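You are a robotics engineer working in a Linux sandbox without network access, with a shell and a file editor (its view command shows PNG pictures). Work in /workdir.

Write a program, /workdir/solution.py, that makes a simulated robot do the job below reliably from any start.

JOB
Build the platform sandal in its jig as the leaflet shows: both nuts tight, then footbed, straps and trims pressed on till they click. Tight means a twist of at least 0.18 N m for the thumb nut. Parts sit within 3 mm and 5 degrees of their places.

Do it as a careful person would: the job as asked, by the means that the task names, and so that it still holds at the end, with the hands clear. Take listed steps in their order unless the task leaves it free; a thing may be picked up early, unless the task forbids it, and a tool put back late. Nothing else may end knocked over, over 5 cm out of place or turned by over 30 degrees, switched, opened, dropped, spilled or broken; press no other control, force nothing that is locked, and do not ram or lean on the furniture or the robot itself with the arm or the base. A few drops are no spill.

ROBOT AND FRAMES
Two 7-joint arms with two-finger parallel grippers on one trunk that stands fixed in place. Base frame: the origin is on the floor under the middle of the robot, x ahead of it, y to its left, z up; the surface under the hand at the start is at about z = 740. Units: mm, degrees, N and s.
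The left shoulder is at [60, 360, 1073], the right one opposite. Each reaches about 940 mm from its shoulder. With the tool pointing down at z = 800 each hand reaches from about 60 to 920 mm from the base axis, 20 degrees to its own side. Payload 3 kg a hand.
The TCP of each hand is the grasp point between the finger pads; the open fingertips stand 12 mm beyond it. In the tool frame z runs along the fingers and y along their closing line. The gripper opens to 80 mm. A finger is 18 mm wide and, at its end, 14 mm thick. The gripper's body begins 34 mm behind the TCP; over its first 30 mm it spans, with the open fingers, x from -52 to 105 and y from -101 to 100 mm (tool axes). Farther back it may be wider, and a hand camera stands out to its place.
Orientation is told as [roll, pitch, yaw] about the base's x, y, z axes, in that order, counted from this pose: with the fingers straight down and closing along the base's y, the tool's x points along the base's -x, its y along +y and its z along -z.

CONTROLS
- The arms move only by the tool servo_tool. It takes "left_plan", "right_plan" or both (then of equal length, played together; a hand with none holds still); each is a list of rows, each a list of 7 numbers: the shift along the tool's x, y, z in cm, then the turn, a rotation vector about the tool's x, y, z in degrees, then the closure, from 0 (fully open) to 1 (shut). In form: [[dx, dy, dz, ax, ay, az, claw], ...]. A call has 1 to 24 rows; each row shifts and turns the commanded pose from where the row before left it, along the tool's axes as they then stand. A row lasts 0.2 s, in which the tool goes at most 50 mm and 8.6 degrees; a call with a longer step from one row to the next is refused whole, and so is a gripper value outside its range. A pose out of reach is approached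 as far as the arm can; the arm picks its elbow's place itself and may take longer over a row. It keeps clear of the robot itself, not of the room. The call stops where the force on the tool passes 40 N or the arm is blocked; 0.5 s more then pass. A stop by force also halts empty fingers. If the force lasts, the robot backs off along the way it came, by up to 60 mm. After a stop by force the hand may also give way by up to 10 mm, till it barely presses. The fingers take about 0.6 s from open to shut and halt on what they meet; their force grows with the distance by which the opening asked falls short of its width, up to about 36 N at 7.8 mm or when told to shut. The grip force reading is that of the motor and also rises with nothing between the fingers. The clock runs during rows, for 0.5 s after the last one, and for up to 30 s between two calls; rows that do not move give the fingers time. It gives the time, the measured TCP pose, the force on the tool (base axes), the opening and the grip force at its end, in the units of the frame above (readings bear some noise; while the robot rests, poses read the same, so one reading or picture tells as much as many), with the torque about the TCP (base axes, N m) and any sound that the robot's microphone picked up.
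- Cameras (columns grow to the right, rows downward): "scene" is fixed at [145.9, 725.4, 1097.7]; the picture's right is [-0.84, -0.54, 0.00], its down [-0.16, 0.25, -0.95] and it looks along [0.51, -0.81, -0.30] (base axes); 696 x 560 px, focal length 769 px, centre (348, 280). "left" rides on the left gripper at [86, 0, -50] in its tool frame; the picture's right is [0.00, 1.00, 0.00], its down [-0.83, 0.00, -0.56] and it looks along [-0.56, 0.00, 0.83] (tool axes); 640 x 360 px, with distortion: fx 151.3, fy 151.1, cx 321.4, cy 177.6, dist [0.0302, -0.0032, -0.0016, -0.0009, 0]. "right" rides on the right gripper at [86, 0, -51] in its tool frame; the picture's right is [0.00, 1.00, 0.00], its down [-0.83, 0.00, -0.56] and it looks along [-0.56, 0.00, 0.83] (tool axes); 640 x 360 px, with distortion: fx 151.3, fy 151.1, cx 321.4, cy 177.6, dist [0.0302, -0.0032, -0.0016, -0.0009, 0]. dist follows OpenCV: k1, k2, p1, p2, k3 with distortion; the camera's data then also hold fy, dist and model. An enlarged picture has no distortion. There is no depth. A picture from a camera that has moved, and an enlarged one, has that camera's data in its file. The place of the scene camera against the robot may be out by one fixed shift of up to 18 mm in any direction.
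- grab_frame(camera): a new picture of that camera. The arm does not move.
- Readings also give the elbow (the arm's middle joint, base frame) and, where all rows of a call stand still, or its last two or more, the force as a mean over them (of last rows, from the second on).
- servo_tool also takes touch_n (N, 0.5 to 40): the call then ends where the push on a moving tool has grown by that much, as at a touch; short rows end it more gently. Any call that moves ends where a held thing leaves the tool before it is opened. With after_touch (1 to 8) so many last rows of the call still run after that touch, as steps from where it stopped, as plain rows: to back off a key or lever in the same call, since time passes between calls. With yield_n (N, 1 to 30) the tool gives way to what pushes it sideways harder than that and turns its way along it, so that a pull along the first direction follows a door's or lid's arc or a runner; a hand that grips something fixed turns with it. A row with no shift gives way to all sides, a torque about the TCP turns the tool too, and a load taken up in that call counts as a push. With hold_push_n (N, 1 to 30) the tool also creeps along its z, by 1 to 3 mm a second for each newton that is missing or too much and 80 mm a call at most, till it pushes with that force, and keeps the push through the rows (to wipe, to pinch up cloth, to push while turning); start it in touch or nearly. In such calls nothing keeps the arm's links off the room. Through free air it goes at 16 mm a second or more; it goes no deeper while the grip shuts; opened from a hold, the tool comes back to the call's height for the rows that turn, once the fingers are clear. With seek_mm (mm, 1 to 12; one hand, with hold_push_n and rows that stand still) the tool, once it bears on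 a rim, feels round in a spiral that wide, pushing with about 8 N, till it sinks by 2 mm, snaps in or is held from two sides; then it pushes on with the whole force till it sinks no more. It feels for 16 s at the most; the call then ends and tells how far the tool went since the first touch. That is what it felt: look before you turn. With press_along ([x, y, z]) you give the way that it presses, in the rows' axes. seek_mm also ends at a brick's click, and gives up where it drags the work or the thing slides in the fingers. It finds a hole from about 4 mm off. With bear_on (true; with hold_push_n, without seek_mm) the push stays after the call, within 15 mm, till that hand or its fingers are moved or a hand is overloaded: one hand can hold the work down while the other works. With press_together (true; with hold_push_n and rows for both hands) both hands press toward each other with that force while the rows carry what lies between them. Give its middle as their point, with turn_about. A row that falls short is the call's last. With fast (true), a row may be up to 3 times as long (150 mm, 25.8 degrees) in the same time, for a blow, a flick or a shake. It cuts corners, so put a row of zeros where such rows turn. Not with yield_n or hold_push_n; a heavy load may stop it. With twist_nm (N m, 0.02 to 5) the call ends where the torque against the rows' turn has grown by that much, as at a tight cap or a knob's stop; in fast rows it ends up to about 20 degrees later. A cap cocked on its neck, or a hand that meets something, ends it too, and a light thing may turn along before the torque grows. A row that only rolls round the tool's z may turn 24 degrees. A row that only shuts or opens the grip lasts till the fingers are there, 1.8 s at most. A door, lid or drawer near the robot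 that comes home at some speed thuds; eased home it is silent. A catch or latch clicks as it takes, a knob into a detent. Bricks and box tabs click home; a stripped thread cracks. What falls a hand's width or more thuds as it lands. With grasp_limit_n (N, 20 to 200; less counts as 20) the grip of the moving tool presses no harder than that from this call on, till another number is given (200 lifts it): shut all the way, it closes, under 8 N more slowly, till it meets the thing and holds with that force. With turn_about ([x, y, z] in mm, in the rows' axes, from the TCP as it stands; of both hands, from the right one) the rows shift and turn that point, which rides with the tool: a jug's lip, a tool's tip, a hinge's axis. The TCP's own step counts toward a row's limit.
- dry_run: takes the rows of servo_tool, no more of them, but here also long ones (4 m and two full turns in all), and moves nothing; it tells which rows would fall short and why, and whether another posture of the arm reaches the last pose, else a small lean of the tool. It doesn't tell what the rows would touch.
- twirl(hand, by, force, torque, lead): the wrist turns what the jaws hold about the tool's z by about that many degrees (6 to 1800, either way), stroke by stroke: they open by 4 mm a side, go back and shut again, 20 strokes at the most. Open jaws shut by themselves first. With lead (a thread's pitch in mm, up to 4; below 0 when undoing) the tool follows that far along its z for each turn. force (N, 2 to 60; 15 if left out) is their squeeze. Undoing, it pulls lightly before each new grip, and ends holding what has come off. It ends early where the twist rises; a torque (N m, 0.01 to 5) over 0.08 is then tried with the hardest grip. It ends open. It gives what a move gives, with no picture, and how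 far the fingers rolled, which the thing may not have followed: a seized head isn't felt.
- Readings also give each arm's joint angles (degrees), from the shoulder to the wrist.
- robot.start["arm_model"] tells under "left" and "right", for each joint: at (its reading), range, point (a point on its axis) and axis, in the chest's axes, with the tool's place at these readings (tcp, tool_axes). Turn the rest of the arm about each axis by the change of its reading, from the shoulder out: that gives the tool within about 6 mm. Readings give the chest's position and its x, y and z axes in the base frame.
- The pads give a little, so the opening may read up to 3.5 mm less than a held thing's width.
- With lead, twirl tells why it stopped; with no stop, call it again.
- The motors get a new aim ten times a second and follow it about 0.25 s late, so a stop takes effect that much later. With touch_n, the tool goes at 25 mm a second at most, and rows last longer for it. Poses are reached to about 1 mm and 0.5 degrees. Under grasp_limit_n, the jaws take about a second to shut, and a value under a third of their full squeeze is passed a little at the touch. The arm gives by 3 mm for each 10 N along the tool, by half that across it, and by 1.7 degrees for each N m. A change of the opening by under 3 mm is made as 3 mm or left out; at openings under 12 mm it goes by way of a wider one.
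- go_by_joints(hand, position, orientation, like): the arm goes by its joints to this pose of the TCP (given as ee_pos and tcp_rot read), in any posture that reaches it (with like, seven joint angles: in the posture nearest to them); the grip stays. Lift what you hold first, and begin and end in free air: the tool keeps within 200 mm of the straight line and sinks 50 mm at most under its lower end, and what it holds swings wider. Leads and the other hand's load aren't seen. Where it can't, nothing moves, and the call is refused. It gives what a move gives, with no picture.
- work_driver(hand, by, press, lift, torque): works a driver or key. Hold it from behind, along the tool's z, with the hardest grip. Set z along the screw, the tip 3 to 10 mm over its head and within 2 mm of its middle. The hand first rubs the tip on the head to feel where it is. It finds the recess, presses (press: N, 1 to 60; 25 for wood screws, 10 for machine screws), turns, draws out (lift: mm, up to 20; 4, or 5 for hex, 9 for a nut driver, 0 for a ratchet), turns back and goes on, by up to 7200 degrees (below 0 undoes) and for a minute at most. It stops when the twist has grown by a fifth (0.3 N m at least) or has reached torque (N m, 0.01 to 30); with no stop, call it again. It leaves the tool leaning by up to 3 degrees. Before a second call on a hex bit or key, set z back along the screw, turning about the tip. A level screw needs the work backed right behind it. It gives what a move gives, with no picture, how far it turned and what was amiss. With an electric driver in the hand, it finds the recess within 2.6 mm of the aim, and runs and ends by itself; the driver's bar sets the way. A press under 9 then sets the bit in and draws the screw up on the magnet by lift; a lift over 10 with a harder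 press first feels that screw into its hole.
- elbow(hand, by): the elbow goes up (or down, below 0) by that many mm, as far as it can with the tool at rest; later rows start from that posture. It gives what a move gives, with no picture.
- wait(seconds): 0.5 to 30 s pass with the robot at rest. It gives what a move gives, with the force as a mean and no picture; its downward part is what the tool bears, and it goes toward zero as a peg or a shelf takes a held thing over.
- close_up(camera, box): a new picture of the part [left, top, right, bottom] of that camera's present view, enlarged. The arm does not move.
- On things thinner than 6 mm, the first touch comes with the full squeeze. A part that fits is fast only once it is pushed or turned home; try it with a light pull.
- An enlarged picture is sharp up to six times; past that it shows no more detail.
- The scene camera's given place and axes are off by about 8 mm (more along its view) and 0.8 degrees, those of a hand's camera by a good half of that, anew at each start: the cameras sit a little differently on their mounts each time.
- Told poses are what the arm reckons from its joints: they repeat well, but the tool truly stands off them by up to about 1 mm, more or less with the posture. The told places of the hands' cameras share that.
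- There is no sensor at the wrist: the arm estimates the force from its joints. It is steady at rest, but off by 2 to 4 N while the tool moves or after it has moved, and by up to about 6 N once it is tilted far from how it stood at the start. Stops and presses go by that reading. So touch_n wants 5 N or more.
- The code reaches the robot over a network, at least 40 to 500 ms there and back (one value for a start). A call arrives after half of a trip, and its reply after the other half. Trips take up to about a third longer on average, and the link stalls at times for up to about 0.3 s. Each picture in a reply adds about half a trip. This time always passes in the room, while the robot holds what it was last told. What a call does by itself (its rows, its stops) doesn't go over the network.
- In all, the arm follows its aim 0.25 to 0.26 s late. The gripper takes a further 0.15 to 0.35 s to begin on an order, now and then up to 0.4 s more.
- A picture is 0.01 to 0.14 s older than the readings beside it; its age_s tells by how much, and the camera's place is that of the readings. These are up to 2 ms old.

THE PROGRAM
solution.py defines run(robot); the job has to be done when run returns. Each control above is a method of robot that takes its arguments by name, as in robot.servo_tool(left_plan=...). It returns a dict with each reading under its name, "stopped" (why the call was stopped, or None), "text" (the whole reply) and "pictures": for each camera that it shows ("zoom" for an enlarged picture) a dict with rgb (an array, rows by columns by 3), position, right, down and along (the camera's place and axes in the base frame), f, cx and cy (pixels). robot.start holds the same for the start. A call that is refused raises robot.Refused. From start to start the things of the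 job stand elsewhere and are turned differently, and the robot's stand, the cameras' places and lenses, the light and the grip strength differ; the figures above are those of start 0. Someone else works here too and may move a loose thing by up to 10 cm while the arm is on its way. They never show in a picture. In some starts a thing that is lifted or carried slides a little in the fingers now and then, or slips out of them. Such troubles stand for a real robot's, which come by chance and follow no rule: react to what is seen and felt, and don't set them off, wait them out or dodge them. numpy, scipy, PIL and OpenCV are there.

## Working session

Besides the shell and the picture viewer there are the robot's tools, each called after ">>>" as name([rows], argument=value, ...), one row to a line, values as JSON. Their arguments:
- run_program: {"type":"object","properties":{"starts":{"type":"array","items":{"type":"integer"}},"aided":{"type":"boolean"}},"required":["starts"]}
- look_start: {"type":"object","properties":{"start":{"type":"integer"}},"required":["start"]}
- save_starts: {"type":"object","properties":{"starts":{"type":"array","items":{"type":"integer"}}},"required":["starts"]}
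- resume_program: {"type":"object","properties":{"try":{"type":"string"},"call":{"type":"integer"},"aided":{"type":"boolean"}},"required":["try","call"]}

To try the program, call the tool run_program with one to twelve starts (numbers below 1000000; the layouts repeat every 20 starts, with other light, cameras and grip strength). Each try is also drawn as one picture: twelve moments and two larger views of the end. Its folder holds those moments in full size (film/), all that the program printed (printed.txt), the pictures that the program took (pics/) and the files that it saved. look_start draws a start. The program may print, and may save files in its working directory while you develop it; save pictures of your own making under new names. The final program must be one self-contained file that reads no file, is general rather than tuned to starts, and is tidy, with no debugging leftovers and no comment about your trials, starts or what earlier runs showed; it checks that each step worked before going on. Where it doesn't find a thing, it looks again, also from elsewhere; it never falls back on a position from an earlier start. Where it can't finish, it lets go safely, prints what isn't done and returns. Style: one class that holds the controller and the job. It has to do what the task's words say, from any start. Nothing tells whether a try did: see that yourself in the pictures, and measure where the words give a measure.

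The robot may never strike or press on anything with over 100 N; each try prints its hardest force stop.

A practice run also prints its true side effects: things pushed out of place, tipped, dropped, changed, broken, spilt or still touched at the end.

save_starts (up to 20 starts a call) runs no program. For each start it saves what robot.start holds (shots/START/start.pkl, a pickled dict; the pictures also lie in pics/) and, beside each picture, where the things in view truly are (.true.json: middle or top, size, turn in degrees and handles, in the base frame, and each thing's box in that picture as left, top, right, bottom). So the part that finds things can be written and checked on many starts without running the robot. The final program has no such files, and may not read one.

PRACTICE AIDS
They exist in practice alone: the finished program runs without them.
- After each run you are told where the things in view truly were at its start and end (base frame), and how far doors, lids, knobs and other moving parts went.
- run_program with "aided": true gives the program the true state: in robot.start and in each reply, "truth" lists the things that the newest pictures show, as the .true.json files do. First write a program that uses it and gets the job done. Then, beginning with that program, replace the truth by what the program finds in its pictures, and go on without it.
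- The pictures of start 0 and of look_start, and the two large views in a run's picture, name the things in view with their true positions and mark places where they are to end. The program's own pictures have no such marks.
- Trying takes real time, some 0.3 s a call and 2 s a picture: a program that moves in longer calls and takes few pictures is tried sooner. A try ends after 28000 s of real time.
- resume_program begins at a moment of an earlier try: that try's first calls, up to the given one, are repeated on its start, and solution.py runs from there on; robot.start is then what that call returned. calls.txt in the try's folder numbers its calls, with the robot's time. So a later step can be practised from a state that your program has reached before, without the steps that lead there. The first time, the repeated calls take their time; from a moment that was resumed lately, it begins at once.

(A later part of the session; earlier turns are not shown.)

View /tmp/m.png

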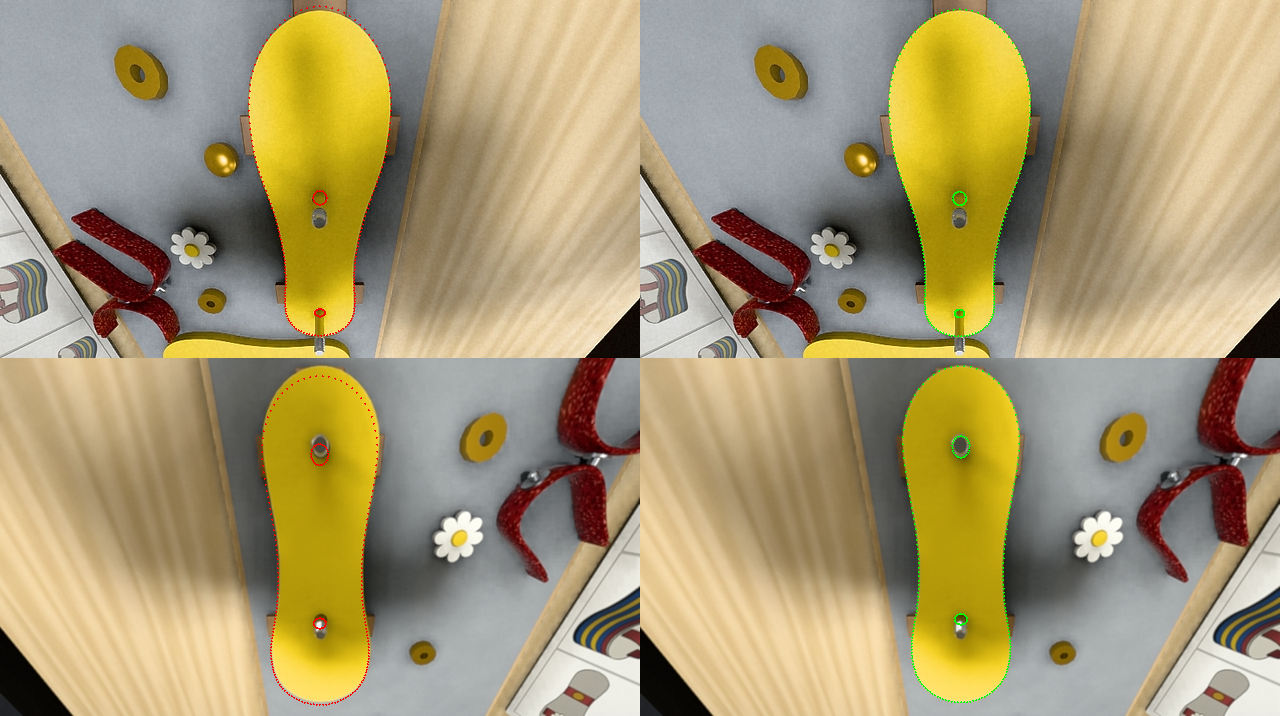

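```bash
cd /workdir; wc -l src/*.py; cat src/g_job.py
```

```text
  379 src/a_shapes.py
  160 src/b_robot.py
  175 src/c_vision.py
   71 src/d_find.py
  207 src/e_scan.py
  226 src/f_plan.py
  387 src/g_job.py
 1605 total

    # ---- Handling parts ----

    def reach_for(self, part, plan):
        """Brings the open hand to the part, looking on the way; gives up if the part lies elsewhere."""
        hand, goal = plan.hand, part.pose @ plan.grip.pose
        self.claw[hand] = 1 - plan.grip.gap / 80
        for distance, go in ((100, self.travel), (45, self.move)):
            go(hand, backed(goal, distance))
            self.inspect(hand, part)
            shift, angle = apart(goal, part.pose @ plan.grip.pose)
            if shift > 7 or angle > 12:
                self.move(hand, backed(goal, 100))
                return False
            goal = part.pose @ plan.grip.pose
        if self.feel(hand, goal, 10) and apart(self.aim[hand], goal)[0] > 3:
            self.move(hand, backed(self.aim[hand], 80))
            raise Trouble(f"the hand met something on its way to the {part.kind}")
        return True

    def take(self, part, plan):
        """Shuts the fingers on the part and lifts it."""
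        hand, width = plan.hand, plan.grip.width
        self.set_gap(hand, 0)
        if not 0.75 * width - 4 < self.gap(hand) < width + 4:
            self.let_go(hand, plan.grip.gap)
            raise Trouble(f"the fingers missed the {part.kind}")
        self.parts = [other for other in self.parts if other is not part]
        self.load[hand] = SimpleNamespace(kind=part.kind, pose=inverse(plan.grip.pose), gap=plan.grip.gap,
                                          width=self.gap(hand), source=self.aim[hand])
        self.move(hand, raised(self.aim[hand], 30), stride=15)
        self.check_load(hand)

    def check_load(self, hand):
        """Sees how the part sits between the fingers."""
        load = self.load[hand]
        view = self.shoot(hand, self.cloud(load.kind, self.pose(hand) @ load.pose), margin=12)
        self.check_hold(hand)

        def tried(x=0, z=0, rotation=(0, 0, 0), tipping=6.0):
            guess = view.tool @ frame((x, 0, z), rotation) @ load.pose
            return self.fit([view], load.kind, guess, (3, 1, 3, 2, tipping, 2), about=view.tool)

        pose, quality = tried(tipping=6.0 if load.kind in SOLES else 0.3)      # only a long part shows its tilt well
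        if quality < 0.76:
            rotations = [(0, 0, 0), (0, 12, 0), (0, -12, 0)] + [(0, 0, 15), (0, 0, -15)] * (load.kind == "daisy")
            slid = best_fit(itertools.starmap(tried, itertools.product((-6, 0, 6), (0, 6), rotations)))
            pose, quality = slid if slid[1] > quality + 0.12 else (pose, quality)
        if quality < 0.3:
            raise Trouble(f"the {load.kind} is not in the fingers as it should be")
        load.pose = inverse(view.tool) @ pose

    def let_go(self, hand, gap):
        self.set_gap(hand, gap)
        self.load[hand] = None
        self.move(hand, backed(self.aim[hand], 100), stride=25)

    def set_down(self, hand, goal):
        """Lays the held part on the board, with the tool at the goal or where the part touches."""
        load = self.load[hand]
        self.travel(hand, raised(goal, 40))
        self.feel(hand, raised(goal, -1), 6)
        self.let_go(hand, load.gap)

    def drag(self, part, plan):
        """Draws a part over the board with the fingertips that rest on it."""
        hand, way = plan.hand, (plan.seat - part.pose)[:3, 3] * (1, 1, 0)
        self.feel(hand, raised(self.aim[hand], -8), 5)
        self.push(hand, self.between(hand, self.aim[hand], frame(way) @ self.aim[hand], stride=3.5), 6)
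        self.move(hand, raised(self.aim[hand], 100))
        part.pose = frame(-0.1 * way) @ plan.end
        self.inspect(hand, part, doubt=20 + 0.2 * np.linalg.norm(way))

    def shift(self, part):
        """Moves a part to where it is easier to take; tells whether there was a way to try."""
        if plan := self.first_sound(part, self.plans_aside(part)):
            if self.reach_for(part, plan):
                self.take(part, plan)
                self.set_down(plan.hand, plan.seat @ plan.grip.pose)
                self.parts.append(SimpleNamespace(kind=part.kind, pose=plan.seat))
        elif part.kind not in STRAPS and (plan := self.first_sound(part, self.drag_plans(part))):
            if self.reach_for(part, plan):
                self.drag(part, plan)
        return bool(plan)

    def fetch(self, kind):
        """Gets a part into a hand so that it can go on its seat, first moving it or its neighbours if need be."""
        for _ in range(8):
            parts = sorted((part for part in self.parts if part.kind == kind),
                           key=lambda part: apart(part.pose, self.sandal)[0])
            if not parts:
                raise Trouble(f"no {kind} was found")
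            for part in parts:
                if plan := self.first_sound(part, self.direct_plans(part, part.pose)):
                    if self.reach_for(part, plan):
                        self.take(part, plan)
                        return plan
                    break
            else:
                if not any(self.shift(part) for part in itertools.chain(parts, self.blockers(parts[0]))):
                    break
        raise Trouble(f"no hand can take the {kind} where it lies")

    def hemmed_in(self, part):
        """Whether the sandal will have grown into the way of the hand when it is this part's turn."""
        its_turn = max(index for index, step in enumerate(STEPS) if step.kind == part.kind)
        grips = [grip for grip in self.grips[part.kind] if grip.final or part.kind in STRAPS]
        cloud = np.vstack([self.room, *self.sandal_solids(its_turn), self.cloud(part.kind, part.pose)])
        return not any(hold.cost < 6 for hold in self.holds(part.pose, grips, cloud))

    def clear_round(self):
        """Moves the parts away that the growing sandal would hem in."""
        for part in [part for part in self.parts if part.kind not in (*SOLES, STEPS[self.done].kind)]:
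            if self.hemmed_in(part):
                self.shift(part)

    # ---- Fitting parts to the sandal ----

    def sight(self, hand, kind, pose, spread):
        """Fits a part that is on the sandal, near the given pose, to a new picture."""
        view = self.shoot(hand, self.cloud(kind, pose))
        if load := self.load[hand]:
            self.blank(view, [self.cloud(load.kind, view.tool @ load.pose)])
        spins = (0, 15, -15) if kind == "daisy" else (0,)
        pose, quality = best_fit(self.fit([view], kind, pose @ frame(rotation=(0, 0, spin)), spread) for spin in spins)
        return pose, quality * self.colour_match(view, kind, pose) if kind in SOLES else quality

    def sight_seat(self, hand, step, seat):
        """Where a seat is, by a look at what bears it."""
        if step.kind in TRIMS:
            kind, expected, spread = "plate", self.seat(step), (2, 2, 0.2, 0.1, 0.1, 0.01)
        elif step.kind == "nut":
            kind, expected, spread = "stud", self.seat(step), (15, 15, 0.01, 0.01, 0.01, 0.01)
        else:
            sole = self.top_sole(self.done)
            kind, expected, spread = sole.kind, self.seat(sole), (2, 2, 1.5, 0.3, 0.3, 1.5)
        pose, quality = self.sight(hand, kind, expected, spread)
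        seen = pose @ inverse(expected) @ frame(self.seat(step)[:3, 3], seat[:3, :3])
        return frame(seen[:3, 3], [0, 0, heading(seen[:3, 0])]) if quality > 0.4 else seat

    @staticmethod
    def top_sole(steps):
        return [step for step in STEPS[:steps] if step.kind in SOLES][-1]

    def line_up(self, hand, step, seat, afresh):
        """Brings the held part over its seat and looks at both; gives the seat as it is now known."""
        load = self.load[hand]
        if afresh and step.kind in (*STRAPS, *TRIMS):       # from closer by they would hide their seats
            self.travel(hand, raised(seat @ inverse(load.pose), 100))
            seat = self.sight_seat(hand, step, seat)
        self.travel(hand, raised(seat @ inverse(load.pose), step.rise + 17))
        self.check_load(hand)
        return self.sight_seat(hand, step, seat) if step.kind == "nut" else seat

    def touch_down(self, hand, step, goal):
        """Lowers the held part toward the goal till it bears; gives how far above the goal that is."""
        self.move(hand, raised(goal, step.rise + 7), raised(goal, step.rise + 4), stride=6)
        for force in (6, 9):        # a touch far too early may be no more than the arm's own friction
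            self.feel(hand, raised(goal, max(step.rise - 12, -2)), force, stride=4)
            height = self.pose(hand)[2, 3] - goal[2, 3]
            if height < step.rise + 2:
                break
        self.check_hold(hand)
        return height

    def lower(self, hand, step, seat):
        """Lowers the held part into its guide till it bears; where it misses, lifts it and tries beside that.

        It never rubs sideways, which would tip the tall sandal out of its jig.
        """
        load, top, rim = self.load[hand], step.rise, np.inf
        for count, hop in enumerate(HOPS):
            seat = self.line_up(hand, step, seat, afresh=count % 8 == 0)
            goal = frame(hop) @ seat @ inverse(load.pose)
            if self.clearance(hand, raised(goal, 3), load.width + 4, self.obstacles()) < 0.5:
                raise Trouble(f"the {step.kind} has slid too far in the fingers")
            if step.kind == "nut":      # it sinks so little that it takes a touch beside its hole to tell
                beside = goal @ frame((0, 3, 0))
                rim = self.touch_down(hand, step, beside)
                self.move(hand, raised(beside, step.rise + 7), stride=8)
            height = self.touch_down(hand, step, goal)
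            self.note("   hop", count, goal[:3, :3].T @ hop, goal[:3, :3].T @ (self.pose(hand)[:3, 3] - goal[:3, 3] + hop) , round(height, 1), self.clicked, round(rim, 1))
            if height > step.rise + 4 and count > 2:
                break
            top = np.clip(height, top, step.rise + 1.5)
            sunk = height < min(top, rim) - step.sink
            if self.clicked or sunk and (step.fixing != "stack" or self.slide_home(hand, goal)):
                return
            self.move(hand, raised(goal, step.rise + 7), stride=8)
        raise Trouble(f"the {step.kind} would not go onto its seat")

    def slide_home(self, hand, goal):
        """Slides a layer down the studs; tells whether it got to the goal without being forced."""
        if self.force(hand) > 8 or "limit" in self.feel(hand, raised(goal, -2), 14, stride=3):
            return False
        return self.force(hand) < 14 and self.pose(hand)[2, 3] - goal[2, 3] < 2.5

    def press(self, hand):
        """Presses down, harder and harder, till there is a click or the fingers slide."""
        start = self.pose(hand)[2, 3]
        for force in (12, 20, 26, 30, 30):
            if not self.clicked and self.pose(hand)[2, 3] > start - 8:
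                self.push(hand, [self.aim[hand]] * 8, force)
                self.note("   press", force, self.pose(hand)[2, 3] - start, self.state[f"{hand}_ft_force"], self.state.get("heard"))
        if not self.clicked and self.pose(hand)[2, 3] > start - 8:
            self.play(hand, [raised(self.aim[hand], -1), *[raised(self.aim[hand], -2)] * 8])
        self.ease(hand)

    def sound_hold(self, pose, grips, failing):
        """A plan that brings a hand to one of these grips on a part that stays where it is."""
        cloud = self.obstacles()
        plan = self.first_sound(SimpleNamespace(pose=pose), self.plans(self.holds(pose, grips, cloud), [pose], cloud))
        if not plan:
            raise Trouble(failing)
        return plan

    def press_on(self, step, pose):
        """Presses a part that sits at this pose down onto its seat with shut fingers."""
        top = (-30 if step.kind in SOLES else 0, 0, self.shapes[step.kind].top + TIP + 2)
        grips = [grip(top, turn([0, 0, yaw])[0], -UP, 0) for yaw in range(0, 360, 30)]
        seat = self.seat(step)
        plan = self.sound_hold(seat, grips, f"no hand can press on the {step.kind}")
        hand, tool = plan.hand, seat @ plan.grip.pose
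        self.claw[hand] = 1.0
        self.travel(hand, raised(tool, 30 + pose[2, 3] - seat[2, 3]))
        self.feel(hand, raised(tool, -8), 6 if step.fixing == "click" else 15)
        if step.fixing == "click":
            self.press(hand)
        self.move(hand, raised(tool, 100))
        return hand

    def screw_down(self, hand):
        """Runs the nut between the fingers down its stud and tightens it."""
        self.load[hand] = None
        for _ in range(5):
            stopped = self.call("twirl", hand=hand, by=1800, force=15, torque=0.25, lead=PITCH)["stopped"] or ""
            self.aim[hand], self.claw[hand] = self.pose(hand), 1 - self.gap(hand) / 80
            self.note("   twirl", stopped, self.pose(hand)[:3, 3])
            if "nothing" in stopped:
                raise Trouble("the nut came off its stud")
            if "twist" in stopped and self.tighten(hand):
                return
        raise Trouble("the nut did not get tight")

    def tighten(self, hand):
        """Turns the nut with the hardest grip, at most till the fingers slip round it; tells whether it is tight."""
        point = self.aim[hand][:3, 3]
        self.move(hand, frame(point, self.attitude(hand, point, self.bearing(hand, point) - 45 * SIDES[hand])))
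        gap, rest, twists = self.gap(hand), self.state[f"{hand}_ft_torque"][2], [0.0]
        self.set_gap(hand, 0)
        while len(twists) < 20 and twists[-1] < 0.4 and not twists[-1] < max(twists) > TIGHT:
            self.play(hand, [self.aim[hand] @ frame(rotation=(0, 0, 4))])
            twists.append(self.state[f"{hand}_ft_torque"][2] - rest)
        self.note("   twists", np.round(twists, 2).tolist())
        self.set_gap(hand, gap)
        return max(twists) > TIGHT

    def look_at_seat(self, hand, step, turned=0):
        yaw = self.spelled(hand, self.aim[hand])[5] + turned
        self.look_from(hand, placed(self.seat(step), self.shapes[step.kind].middle), 190,
                       [(yaw + more, lean) for more in (0, 40, -40, 80, -80, 130, -130) for lean in (0, 15, 30)])

    def sits(self, hand, step):
        """Looks whether a part is on its seat, and how the sandal now lies in its jig."""
        middle = frame(self.shapes[step.kind].middle)
        sole = self.top_sole(self.done + 1)
        for turned in (0, 50):
            self.look_at_seat(hand, step, turned)
            pose, quality = self.sight(hand, sole.kind, self.seat(sole), (3, 3, 3, 2, 2, 3))
            shift = apart(pose, self.seat(sole))[0]
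            if convincing(sole.kind, quality) and shift < 5 and slant(pose) < 3:
                self.sandal = toward(self.sandal, self.grounded(pose), 0.25 if shift < 3 else 1.0)
            if sole is not step:
                pose, quality = self.sight(hand, step.kind, self.seat(step), (3, 3, 3, 2, 2, 8))
            shift = apart(pose @ middle, self.seat(step) @ middle)[0]
            if convincing(step.kind, quality) and shift < 4 and slant(pose) < 5:
                return True
        return False

    def finish(self, hand, step):
        """Checks a part that has been put on, after pressing it home if it has not clicked yet."""
        if step.fixing == "click" and not self.clicked and (part := self.perched(hand, step)):
            hand = self.press_on(step, part.pose)
        if step.fixing == "click" and not self.clicked:
            raise Trouble(f"the {step.kind} did not click home")
        if not self.sits(hand, step):
            raise Trouble(f"the {step.kind} does not sit as it should")

    def carry_out(self, step):
        if self.done >= 3:
            self.clear_round()
        plan = self.fetch(step.kind)
        hand = self.fitter = plan.hand
        self.clicked = False
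        self.lower(hand, step, plan.seat)
        if step.fixing == "screw":
            self.screw_down(hand)
        elif step.fixing == "click":
            self.press(hand)
        if step.kind in TRIMS and not self.clicked:     # it would fall off if it were let go
            raise Trouble(f"the {step.kind} did not click home")
        self.let_go(hand, plan.grip.gap)
        self.finish(hand, step)

    # ---- After a mishap ----

    def free_hands(self):
        """Lays back what a hand still holds, and lifts empty fingers clear."""
        for hand in SIDES:
            if self.holding(hand):
                self.move(hand, raised(self.aim[hand], 50), stride=15)
                self.set_down(hand, self.load[hand].source)
            elif self.aim[hand][2, 3] < self.level() + 200:
                self.let_go(hand, min(self.gap(hand) + 10, 80))
            self.load[hand] = None
            self.set_gap(hand, 80)

    def perched(self, hand, step):
        """Looks for the step's part on its guide, above its seat or on it; gives it if it is there."""
        self.look_at_seat(hand, step)
        seat, seen = self.seat(step), []
        for height in np.linspace(0, step.rise, int(step.rise / 6) + 2):
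            pose, quality = self.sight(hand, step.kind, raised(seat, height), (3, 3, 4, 4, 4, 8))
            x, y, z = pose[:3, 3] - seat[:3, 3]
            if convincing(step.kind, quality) and np.hypot(x, y) < 4 and -4 < z < step.rise + 4 and slant(pose) < 10:
                seen.append(SimpleNamespace(kind=step.kind, pose=pose, quality=quality))
        return max(seen, key=lambda part: part.quality, default=None)

    def take_up(self, step):
        """Finishes the step if its part has been left on its guide; tells whether it had."""
        hand = self.fitter
        part = hand and self.perched(hand, step)
        height = part.pose[2, 3] - self.seat(step)[2, 3] if part else None
        if not part or step.fixing == "stack" and height > step.rise - 4:       # it only lies on top of the studs
            return False
        if step.fixing == "screw":
            part.pose = raised(self.seat(step), max(height, 0) + 1)
            grips = [grip for grip in self.grips[step.kind] if grip.final]
            plan = self.sound_hold(part.pose, grips, f"no hand can reach the {step.kind}")
            hand, tool = plan.hand, part.pose @ plan.grip.pose
            self.claw[hand] = 1 - plan.grip.gap / 80
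            self.travel(hand, raised(tool, 40))
            self.feel(hand, tool, 8)
            self.set_gap(hand, 0)
            self.screw_down(hand)
            self.let_go(hand, plan.grip.gap)
        elif step.fixing == "stack":
            hand = self.press_on(step, part.pose)
        self.finish(hand, step)
        return True

    def build(self):
        """Takes the steps in their order, with several tries at each."""
        tries, troubles = 0, Counter()
        while self.done < len(STEPS) and tries < TRIES and ALIKE not in troubles.values():
            try:
                self.attempt(STEPS[self.done], again=tries > 0)
                self.done, self.fitter = self.done + 1, None
                tries, troubles = 0, Counter()
            except (Trouble, self.robot.Refused) as trouble:
                print(f"Step {self.done + 1}: {trouble}.")
                tries += 1
                troubles[str(trouble)] += not isinstance(trouble, Slip)
        self.withdraw()

    def attempt(self, step, again):
        if again:
            self.free_hands()
            if self.take_up(step):
                return
        if not len(self.room):
            self.find_jig()
        if again or not self.surveys:
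            self.survey()
        self.carry_out(step)

    def withdraw(self):
        """Takes the hands clear and tells what is not done."""
        try:
            if self.done < len(STEPS):
                self.free_hands()
            for hand in SIDES:
                self.park(hand)
        except (Trouble, self.robot.Refused) as trouble:
            print(f"The hands are not parked: {trouble}.")
        missing = ", ".join(step.kind for step in STEPS[self.done:])
        print(f"Not fitted: {missing}." if missing else "The sandal is built.")
```

```bash
cd /workdir; cat src/a_shapes.py; cat dev/off.py dev/sub.py dev/build.sh dev/final.sh
```

```text
"""Builds the platform sandal of the leaflet with two arms and their hand cameras.

Units are mm, degrees and N.  A pose is a 4 x 4 matrix in the base frame.  A part's own frame has
its origin in the middle of its underside and z up; a sole's x points to its toe.
"""
import itertools
from collections import Counter, namedtuple
from types import SimpleNamespace

import cv2
import numpy as np
from scipy import ndimage
from scipy.interpolate import CubicSpline
from scipy.spatial.transform import Rotation

# The kit.
SOLE_HALF = [(-112, 0), (-110.4, 10), (-104.7, 20), (-96, 27.1), (-84, 30.9), (-72, 31), (-54, 29.4),
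             (-30, 28), (-6, 29.7), (12, 32.6), (30, 37), (45, 40.2), (60, 41.1), (78, 39.2),
             (90, 34.7), (102, 24.9), (108.3, 15.5), (112, 0)]
OUTSOLE, LAYER, FOOTBED, NUT = 8.0, 12.0, 16.0, 10.0        # thicknesses
STUDS, STUD_TOP, PITCH = (22.0, -82.0), 78.0, 1.25
TIGHT = 0.28        # N m: a reading that proves a nut tight, with room for the reading's error
STRAPS = {      # where its slots lie, the height to hold it at, and half of its middle line
    "toe strap": SimpleNamespace(slot=60.0, hold=23.5, half=[
        (33.5, 0), (33.5, 8.3), (33, 17.9), (30.4, 29.4), (23.3, 40.3), (11.9, 46.7), (0, 48.3)]),
    "instep strap": SimpleNamespace(slot=-30.0, hold=50.0, half=[
        (21, 0), (21, 7.8), (22.5, 26.1), (25.5, 46.1), (24.9, 60.1), (16, 70.9), (0, 74.5)])}
# Where a sole can be gripped, with its width there and the room to leave; and where it can be touched to drag it.
SOLE_GRIPS = ((-30, 57, 17), (-22, 57, 17), (-38, 57, 17), (-6, 61, 12), (-56, 60, 12), (-78, 62, 12))
SOLE_SPOTS = tuple(itertools.product((5, -45, 50), (0, 16, -16)))
SOLES = ("outsole", "blue layer", "yellow layer", "footbed")
TRIMS = ("daisy", "button")

# The workplace, in the outsole's axes: the board, and boxes for the jig's blocks and what lies beside the board.
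BOARD_X, BOARD_Y, BOARD = (-450, 450), (-75, 225), 10.0
FIXTURES = [((-124, -15, 0), (-112, 15, 6)), ((112, -15, 0), (124, 15, 6)),
            ((-92, 32, 0), (-68, 44, 6)), ((-92, -44, 0), (-68, -32, 6)),
            ((44, 41, 0), (68, 53, 6)), ((44, -53, 0), (68, -41, 6)),
            ((478, -160, -10), (640, 320, 85)), ((-640, -160, -10), (-510, 320, 48))]
SPARE_SPOTS = [(x, y, 0) for x in (215, 300) for y in (-15, 75, 165)] + [(x, -170, -BOARD) for x in (110, 220, 330)]
LEAFLET = ((-212, 247, -10), (212, 382, 260))       # it leans from one corner to the other

# The leaflet's steps: a part, how it is fixed, the x and z of its seat on the outsole, how far above
# the seat it meets what guides it there, and by how much it must sink from that to be in the guide.
Step = namedtuple("Step", "kind fixing x z rise sink")
STEPS = [*(Step(f"{colour} layer", "stack", 0, 8 + 12 * index, 70 - 12 * index, 4.5)
           for index, colour in enumerate(("blue", "yellow", "blue", "yellow", "blue"))),
         *(Step("nut", "screw", x, 68, 11, 1.2) for x in STUDS), Step("footbed", "click", 0, 69, 9, 3.5),
         Step("toe strap", "click", 60, 75.5, 10.5, 3.5), Step("instep strap", "click", -30, 75.5, 10.5, 3.5),
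         Step("daisy", "click", 60, 128.5, 5.5, 2.2), Step("button", "click", -30, 154.5, 4.5, 2.2)]

# Colour cues: weights of log red, green and blue that fall from a part to its surroundings.
BLUE, YELLOW, RED, DARK, LIGHT, ANY = np.array([
    (-0.8, 0, 0.8), (0.2, 0.8, -1), (1, -1, 0), (-0.3, -0.3, -0.3), (0.3, 0.3, 0.3), (0, 0, 0)])
# What a part's middle looks like: for each cue, the values at which the part is ruled out and likely.
COLOURS = {"outsole": [(DARK, 0.3, 0.6), (BLUE, 0.6, 0.3)],
           "blue layer": [(BLUE, 0.2, 0.5)], "yellow layer": [(YELLOW, 0.1, 0.3)],
           "footbed": [(BLUE, 0.3, 0.1), (YELLOW, 0.6, 0.35), (DARK, 0.9, 0.6)],
           **dict.fromkeys(("nut", *TRIMS), [(YELLOW, 0.05, 0.3), (RED, 0.7, 0.45)])}
# How far (pixels) an edge is sought in each round of a fit that starts near its goal, or far from it.
NEAR, FAR = (12, 8, 5, 3, 2), (24, 16, 12, 8, 8, 5, 3, 2)
# How a strap can rest (a rotation vector), and after what turn it then looks the same again.
STRAP_RESTS = (((0, 90, 0), 360), ((0, 0, 0), 180), ((95, 0, 0), 360), ((135, 0, 0), 360))

# The robot.  A box is its low and its high corner; those of the palm are in the tool frame.
SIDES = {"left": 1, "right": -1}
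PALM = [((-24, -101, -60), (24, 101, -34)), ((-32, -101, -108), (32, 101, -60)), ((-52, -24, -100), (-24, 24, -46)),
        ((32, -10, -108), (90, 10, -65)), ((72, -18, -90), (116, 18, -41)), ((-58, -101, -260), (90, 101, -108))]
WRIST, WRIST_SWEEP, WRIST_RADIUS = 207.0, 100.0, 52.0       # its rounded links sweep a disc behind the tool
TIP = 12.0          # how far the fingers reach beyond the tool's point
GIVE = 0.3          # mm by which the arm gives along the tool for each newton
UPPER_ARM, FOREARM, WRIST_OFFSET = 327.0, 393.0, 88.0
PARK = (560, 160, 15)       # from the left shoulder
UPRIGHT = [-15, 5, 0, 110, 0, 65, -15]      # about an arm's joint angles there, with the elbow up
TABLE = 740.0
TRIES, ALIKE = 12, 4    # how many tries a step gets, and how many of them may fail in the same way, slips aside
# Yaw, lean, sway and distance of the views in which a hand's camera is checked.
CALIBRATION_VIEWS = ((170, 22, 0, 280), (175, 32, -15, 180), (130, 5, 18, 200), (85, 25, -20, 170),
                     (45, 5, 15, 250), (-5, 5, -10, 180), (-60, 20, 0, 210))
# The spots over which a hand surveys its half of the board; each new survey takes the next three.
SURVEY_SPOTS = (((290, 70), (50, 70), (200, -140)), ((380, 110), (150, 130), (300, -120)),
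                ((330, 40), (100, 100), (120, -180)))
# A spiral of sideways shifts at which a part is offered to its guide, one after the other.
HOPS = [0.65 * np.sqrt(k % 16) * np.array([np.cos(2.4 * k), np.sin(2.4 * k), 0]) for k in range(48)]

UP = np.array([0.0, 0.0, 1.0])
DOWN = np.diag([-1.0, 1.0, -1.0])
CORNERS = np.array(list(itertools.product((0, 1), repeat=3)))


def turn(vector):
    """The rotation matrix of a rotation vector in degrees."""
    return Rotation.from_rotvec(vector, degrees=True).as_matrix()


def rotvec(matrix):
    return Rotation.from_matrix(matrix[:3, :3]).as_rotvec(degrees=True)


def frame(shift=(0, 0, 0), rotation=(0, 0, 0)):
    """A pose from a position and a rotation vector or matrix."""
    pose = np.eye(4)
    pose[:3, :3] = turn(rotation) if np.ndim(rotation) == 1 else rotation
    pose[:3, 3] = shift
    return pose


def inverse(pose):
    return frame(-pose[:3, :3].T @ pose[:3, 3], pose[:3, :3].T)


def placed(pose, points):
    return np.asarray(points, float) @ pose[:3, :3].T + pose[:3, 3]


def raised(pose, height):
    return frame(pose[:3, 3] + height * UP, pose[:3, :3])


def backed(tool, distance):
    return frame(tool[:3, 3] - distance * tool[:3, 2], tool[:3, :3])


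def apart(a, b):
    """The distance and the angle between two poses."""
    return np.linalg.norm(a[:3, 3] - b[:3, 3]), np.linalg.norm(rotvec(inverse(a) @ b))


def toward(a, b, share):
    """The pose that lies this share of the way from one pose to another."""
    step = inverse(a) @ b
    return a @ frame(share * step[:3, 3], share * rotvec(step))


def slant(pose):
    """The angle between a pose's z axis and the vertical."""
    return np.degrees(np.arccos(min(abs(pose[2, 2]), 1.0)))


def unit(vectors):
    return vectors / np.maximum(np.linalg.norm(vectors, axis=-1, keepdims=True), 1e-9)


def heading(vector):
    return np.degrees(np.arctan2(vector[1], vector[0]))


def corners(box):
    return np.asarray(box, float)[CORNERS, (0, 1, 2)]


def best_first(options):
    return sorted((option for option in options if np.isfinite(option.cost)), key=lambda option: option.cost)


def best_fit(fits):
    return max(fits, key=lambda fit: fit[1])


def likeness(kind, colours):
    """How well log colours suit a part, from 0 to 1."""
    return np.prod([np.clip((colours @ cue - low) / (high - low), 0, 1) for cue, low, high in COLOURS[kind]], axis=0)


def convincing(kind, quality):
    """Whether a fit on the sandal, where edges lie close together, is too good to be a mistaken one."""
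    return quality > (0.52 if kind in STRAPS else 0.6)


def hand_boxes(gap):
    """The hand with its fingers `gap` apart."""
    fingers = [np.sort([(-wide, side * gap / 2, back), (wide, side * (gap / 2 + thick), front)], axis=0)
               for side in (1, -1) for wide, thick, back, front in ((9, 14, -10, TIP), (11, 30, -34, -10))]
    return np.array(fingers + PALM, float)


def spaced(line, step):
    """Evenly spaced points along an open polyline."""
    way = np.r_[0, np.cumsum(np.linalg.norm(np.diff(line, axis=0), axis=1))]
    at = np.linspace(0, way[-1], int(way[-1] / step) + 2)
    return np.column_stack([np.interp(at, way, column) for column in line.T])


def smooth(knots, step, ends="not-a-knot"):
    """Evenly spaced points on the spline through the knots."""
    way = np.r_[0, np.cumsum(np.linalg.norm(np.diff(knots, axis=0), axis=1))]
    return spaced(CubicSpline(way, knots, bc_type=ends)(np.linspace(0, way[-1], 600)), step)


def ring(radius, count=24, x=0.0):
    angle = np.linspace(0, 2 * np.pi, count, endpoint=False)
    return np.column_stack([x + radius * np.cos(angle), radius * np.sin(angle)])


def oblong(x0, x1, y0, y1):
    return np.array([(x0, y0), (x1, y0), (x1, y1), (x0, y1)], float)


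def grid(x, y, cell):
    return np.dstack(np.meshgrid(np.arange(*x, cell), np.arange(*y, cell), indexing="ij"))


def at_height(points, z):
    return np.concatenate([points, np.broadcast_to(z, points.shape[:-1])[..., None]], axis=-1)


def prism(outline, low, high, cue, step=2.0, top=None, axes=np.eye(3)):
    """Samples of the edges of an upright prism over an anticlockwise outline.

    A sample has a point, a tangent, the normals of its two faces and a colour cue.  It shows where
    just one of the faces is in sight; a crease (the upper rim, if `top` gives its cue) shows always.
    """
    ahead = np.roll(outline, -1, axis=0)
    tangents = at_height(unit(ahead - outline), 0)
    walls = np.cross(tangents, UP)
    rows = []
    for a, b, tangent, wall, before in zip(outline, ahead, tangents, walls, np.roll(walls, 1, axis=0)):
        count = max(1, round(np.linalg.norm(b - a) / step))
        for point in a + (b - a) * (np.arange(count)[:, None] + 0.5) / count:
            rows.append([[*point, high], tangent, UP, wall, cue if top is None else top, top is not None])
            if low < high:
                rows.append([[*point, low], tangent, -UP, wall, cue, False])
        for z in np.arange(low + step / 2, high, step):
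            rows.append([[*a, z], UP, before, wall, cue, False])
    point, tangent, one, two, cues, crease = (np.array(column) for column in zip(*rows))
    return dict(point=point @ axes, tangent=tangent @ axes, one=one @ axes, two=two @ axes, cue=cues,
                crease=crease)


def opening(outline, z, cue):
    """The rim of a hole or slot."""
    return prism(outline[::-1], z, z, cue, 1.0, top=cue)


def lathe(profile, cue, crease=None):
    """The rings at which the profile (radius, z) of a round part bends."""
    slopes, rings = unit(np.diff(profile, axis=0)), []
    for (radius, z), *sides in zip(profile[1:], slopes, slopes[1:]):
        rim = prism(ring(radius, 48), z, z, cue, 1.4, top=crease)
        two, one = (dz * rim["two"] - dr * UP for dr, dz in sides)
        rings.append({**rim, "one": one, "two": two})
    return rings


def shape(pieces, cloud, period, **more):
    """A part: its edges, a cloud of points on it, and the turn after which it fits its seat again."""
    edges = {key: np.concatenate([piece[key] for piece in pieces]) for key in pieces[0]}
    box = np.array([cloud.min(axis=0), cloud.max(axis=0)])
    return SimpleNamespace(**edges, cloud=cloud, box=box, middle=box.mean(axis=0), period=period, **more)


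def flat_shape(pieces, outline, face, period, top=None):
    size = np.abs(outline).max()
    spots = grid((-size, size), (-size, size), 4.0).reshape(-1, 2)
    inside = spots[[cv2.pointPolygonTest(outline.astype(np.float32), spot, False) > 0 for spot in spots]]
    cloud = np.vstack([at_height(inside, face - 1), at_height(outline, face), at_height(outline, 0)])
    return shape(pieces, cloud, period, outline=outline, size=size, face=face, top=top or face, skin=None)


def strap_shape(half):
    """An arch 25 wide (x) and 3 thick, with a tab at each foot and a stud on its crown."""
    half = np.array(half, float)
    line = smooth(np.vstack([half[1:], half[-2:0:-1] * (-1, 1)]), 2.5, ((1, (0, 1)), (1, (0, -1))))
    normal = unit(np.gradient(line, axis=0))[:, ::-1] * (1, -1)
    axes = np.array([(0, 1, 0), (0, 0, 1), (1, 0, 0)], float)
    outer, inner, crown = line + 1.5 * normal, line - 1.5 * normal, half[-1, 1]
    pieces = [prism(np.vstack([outer, inner[::-1]]), -12.5, 12.5, RED, axes=axes),
              prism(ring(8.3), crown + 2.5, crown + 2.5, -RED, top=-RED)]
    cells = [(np.array([outer[i], outer[i + 1], inner[i + 1], inner[i]]), 12.5) for i in range(len(line) - 1)]
    for foot in (half[0, 0], -half[0, 0]):
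        tab = oblong(foot - 1.5, foot + 1.5, 0, half[1, 1])
        pieces.append(prism(tab, -10, 10, RED, 1.0, axes=axes))
        cells.append((tab, 10))
    skin = np.array([np.vstack([at_height(cell, -w), at_height(cell, w)]) @ axes for cell, w in cells])
    outside = spaced(np.vstack([(outer[0, 0], 0), outer, (outer[-1, 0], 0)]), 3.0)
    cloud = np.vstack([at_height(outside, w) @ axes for w in np.linspace(-12.5, 12.5, 5)]
                      + [at_height(inner, w) @ axes for w in (-12.5, 12.5)] + [at_height(ring(3, 6), crown + 9)])
    return shape(pieces, cloud, 180, top=crown + 9, skin=skin,
                 line=at_height(line, 0) @ axes, normal=at_height(normal, 0) @ axes)


def daisy_shape():
    """Eight petals on a hidden hub, round a yellow cone."""
    half = np.array([(19.1, 0), (18.4, 2.35), (15.8, 4.4), (12, 5)])
    petal = smooth(np.vstack([half[:0:-1] * (1, -1), half]), 1.5)
    petals = np.vstack([petal[:-1] @ turn([0, 0, angle])[:2, :2].T for angle in range(0, 360, 45)])
    heart = lathe([(0, 12.3), (6.4, 12.3), (5.3, 14.8), (0, 14.8)], YELLOW)
    return flat_shape([prism(petals, 6.8, 11.8, ANY, 1.5, top=ANY), *heart], petals, 11.8, 45, top=15)


def button_shape():
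    """A round wall that meets a low dome in a crease."""
    profile = [(11, 0), (11, 10), (8.3, 12.4), (0, 14)]
    wall = prism(ring(11), 0, 10, YELLOW, 1.4)
    wall = {key: column[wall["point"][:, 2] < 10] for key, column in wall.items()}
    return flat_shape([wall, *lathe(profile, YELLOW), *lathe(profile[:3], YELLOW, ANY)], ring(11), 10.5, 15, top=14)


def kit_shapes():
    half = np.array(SOLE_HALF, float)
    sole = smooth(np.vstack([half * (1, -1), half[-2::-1]]), 3.0, "periodic")[:-1]
    holes = [opening(ring(4.6, 28, x), LAYER, ANY) for x in STUDS]
    slots = [opening(oblong(s.slot - 10.6, s.slot + 10.6, y - 2.4, y + 2.4), FOOTBED, LIGHT)
             for s in STRAPS.values() for y in (s.half[0][0], -s.half[0][0])]
    nut, plate = ring(13, 12), ring(8.3, 32)
    return {
        "outsole": flat_shape([prism(sole, 0, OUTSOLE, DARK, 3)], sole, OUTSOLE, 360),
        "blue layer": flat_shape([prism(sole, 0, LAYER, BLUE, 3), *holes], sole, LAYER, 360),
        "yellow layer": flat_shape([prism(sole, 0, LAYER, YELLOW, 3), *holes], sole, LAYER, 360),
        "footbed": flat_shape([prism(sole, 0, FOOTBED, RED, 3, top=ANY), *slots], sole, FOOTBED, 360),
        "nut": flat_shape([prism(nut, 0, NUT, YELLOW, 1, top=ANY), opening(ring(4.3), NUT, LIGHT)], nut, NUT, 30),
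        "daisy": daisy_shape(),
        "button": button_shape(),
        "plate": flat_shape([prism(plate, 0, 0, -RED, top=-RED)], plate, 0, 360),
        "stud": flat_shape([prism(ring(4), 0, 9, -BLUE, 0.7)], ring(4), 9, 360),
        **{kind: strap_shape(strap.half) for kind, strap in STRAPS.items()}}


def grip(point, closing, approach, width, spare=12.0, final=False):
    """A way to hold a part: the tool's pose in the part's frame, and whether it will do for fitting it."""
    rotation = np.column_stack([np.cross(closing, approach), closing, approach])
    return SimpleNamespace(pose=frame(point, rotation), width=width, gap=min(width + spare, 80.0), final=final)


def flat_grips(kind, model):
    """Across a sole, best at its waist, or a small part between its corners; the fingertips just clear the ground."""
    sole = kind in SOLES
    lift = {"daisy": 3.5, "footbed": 3.0}.get(kind, 1.7)
    places = SOLE_GRIPS if sole else [(0, 2 * model.size, 12)]
    grips = []
    for (x, width, spare), yaw, pitch in itertools.product(places, range(0, 360, 180 if sole else 15),
                                                           (0, 15, -15, 24, -24, 30, -30, 36, -36)):
        closing = turn([0, 0, yaw + model.period / 2])[:, 1 if sole else 0]
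        approach = turn(pitch * closing) @ -UP
        point = (x, 0, lift - TIP * approach[2] + 9 * np.linalg.norm(approach[:2]))
        fitting = abs(x + 30) < 10 if sole else yaw % model.period == 0
        grips.append(grip(point, closing, approach, width, spare, final=fitting and not pitch))
    return grips


def strap_grips(kind, model):
    """Across both legs; and, only to move the strap, by its wall or across its band."""
    x, y, _ = np.eye(3)
    bends = list(zip(model.line, model.normal))[2:-2]
    walls = [(point, normal, 3, 11) for point, normal in bends[::3] if abs(point[1]) > 17]
    walls.append(((model.line[:, 2].max() + 3.75) * UP, UP, 10.5, 5.5))     # over its stud
    grips = []
    for side in (1, -1):
        for angle, way in itertools.product((0, 15, 25, 30, 35, 40, 45, 50, 60, 75, 90, 105, 120), (1, -1)):
            approach = turn(way * angle * y) @ -UP
            grips.append(grip(STRAPS[kind].hold * UP - 5.5 * approach, side * y, approach, 2 * model.box[1, 1],
                              final=angle <= 50))
        for (point, normal), angle in itertools.product(bends[1::4], (0, 13, -13, 24, -24, 35, -35)):
            grips.append(grip(point, side * x, turn(angle * x) @ -normal, 25))
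        for (point, normal, width, short), way, angle in itertools.product(
                walls, (x, -x), (0, 12, -12, 20, -20, 27, -27, 34, -34, 42, -42)):
            approach = turn(angle * normal) @ way
            grips.append(grip(point - short * approach, side * normal, approach, width, 22))
    return grips


def drag_grips(kind, model, spot):
    """The fingertips on top of a flat part: apart on a sole, and together on a small part."""
    sole = kind in SOLES
    grips = []
    for yaw, roll in itertools.product(range(0, 360, 180 if sole else 30), (0, 12, -12, 24, -24, 36, -36)):
        closing = turn([0, 0, yaw])[:, 0]
        approach = turn(roll * closing) @ -UP
        point = np.array([*spot, model.top + 0.5 + 9 * np.linalg.norm(approach[:2])]) - TIP * approach
        grips.append(grip(point, closing, approach, 72 * sole, 0))
    return grips


def plan_gaps(cloud, solids, shifts):
    """Seen from above, how far a cloud keeps from each solid at each of its shifts; below zero they overlap."""
    ways = ring(1, 72).T
    fronts = np.array([(solid[:, :2] @ ways).max(axis=0) for solid in solids])
    backs = (cloud[:, :2] @ ways).min(axis=0) + shifts[:, :2] @ ways
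    return (backs[:, None] - fronts).max(axis=2)
import sys,pickle,glob,time,numpy as np,cv2
sys.path.append('/workdir')
from mont import mont
exec(''.join(open(f).read() for f in sorted(glob.glob('/workdir/src/[a-z]_*.py'))).replace('def run(','def run_('))
np.set_printoptions(precision=1,suppress=True,linewidth=190)
def rundir(r):
    return r if '/' in str(r) else sorted(glob.glob(f'/workdir/runs/*{r}'))[-1]
def load(r):
    log=pickle.load(open(rundir(r)+'/log.pkl','rb'))
    V=[]
    for e in log:
        if 'view' in e:
            d=e['view'];V.append(SimpleNamespace(hand=d['hand'],tool=d['tool'],f=d['f'],centre=d['centre'],rgb=cv2.imdecode(d['png'],-1),free=cv2.imdecode(d['free'],-1),blurs={},tag=e['tag'],n=e['n'],truth=e['truth'],gap=e['gap'],lens=e['lens']))
    for view in V:
        colours = np.log(view.rgb[::4, ::4][view.free[::4, ::4] > 0] + 12.0)
        colours = colours[colours.sum(axis=1) > np.percentile(colours.sum(axis=1), 30)]
        tint = np.ptp(colours, axis=1)
        view.grey = np.median(colours[tint <= np.percentile(tint, 25)], axis=0)
    return log,V
def builder(log,n=None):
    b=SandalBuilder.__new__(SandalBuilder)
    snaps=[e for e in log if 'snapshot' in e and (n is None or e['n']<=n)] or [e for e in log if 'snapshot' in e][:1]
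    b.__dict__.update(pickle.loads(snaps[-1]['snapshot']));b.shapes=kit_shapes();b.grips={kind: (strap_grips if kind in STRAPS else flat_grips)(kind, model) for kind, model in b.shapes.items()}
    return b
def overlay(b,v,kind,pose,k=1,im=None,col=(0,255,0)):
    if im is None: im=cv2.resize(v.rgb,None,fx=k,fy=k,interpolation=cv2.INTER_CUBIC)
    _,px,_=b.shown_edges(v,b.shapes[kind] if isinstance(kind,str) else kind,pose)
    for p in px: cv2.circle(im,tuple(np.round(((p+.5)*k-.5)*4).astype(int)),2*k,col,-1,shift=2)
    return im
def zoom(b,v,kind,pose,pts=None,size=(426,400),fill=0.8,dots=True):
    b.lens[v.hand]=v.lens
    px=b.project(v,b.cloud(kind,pose) if pts is None else placed(pose,pts));c=(px.min(0)+px.max(0))/2;K=fill*min(size/np.ptp(px,axis=0))
    M=np.array([[K,0,size[0]/2-K*c[0]],[0,K,size[1]/2-K*c[1]]])
    im=cv2.warpAffine(v.rgb,M,size,flags=cv2.INTER_CUBIC)
    im=np.clip(im*(200/np.percentile(im,95)),0,255).astype(np.uint8)
    _,p,_=b.shown_edges(v,b.shapes[kind],pose)
    for q in p@M[:,:2].T+M[:,2] if dots else (): cv2.circle(im,tuple(np.round(q).astype(int)),1,(0,255,0),-1)
    return im
def sheet(ims,cols=3,name='/tmp/m.png'):
    ims=list(ims)+[ims[0]*0]*(-len(ims)%cols)
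    cv2.imwrite(name,np.vstack([np.hstack(ims[i:i+cols]) for i in range(0,len(ims),cols)])[...,::-1])
def bestfits(log,V,kind):
    vs={v.n:v for v in V};seen={}
    for e in log:
        if e.get('fit')==kind and len(e['views'])==1 and e['q']>=seen.get(e['views'][0],e)['q']: seen[e['views'][0]]=e
    return [(vs[n],e) for n,e in seen.items()]
def sub(p,a,b):
    p='/workdir/'+p;s=open(p).read(); assert s.count(a)==1,(p,s.count(a),a); open(p,'w').write(s.replace(a,b))
def between(p,a,b,new):
    p='/workdir/'+p;s=open(p).read(); assert s.count(a)==1,(p,s.count(a),a);i=s.index(a);j=s.index(b,i+1) if b else len(s); open(p,'w').write(s[:i]+new+s[j:])
#!/bin/bash
# build.sh [experiment.py]  -> solution.py with the dev wrapper
cd /workdir
cat src/a_shapes.py src/[b-z]_*.py dev/wrap.py $1 > solution.py && python -m py_compile solution.py && wc -l solution.py
#!/bin/bash
# the tidy program: the sources without the dev notes
cd /workdir
{ cat src/a_shapes.py; printf '\n\n'; cat src/[b-z]_*.py; printf '\n\ndef run(robot):\n    SandalBuilder(robot).build()\n'; } | grep -v 'self\.note(' | python -c "
import sys,re
s=sys.stdin.read()
s=re.sub(r'\n{4,}','\n\n\n',s)
s=re.sub(r'\n*(    # ---- )',r'\n\n\1',s)
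sys.stdout.write(s)" > ${1:-solution.py}
python -m py_compile ${1:-solution.py} && wc -l ${1:-solution.py}
awk 'length>120' ${1:-solution.py}
```

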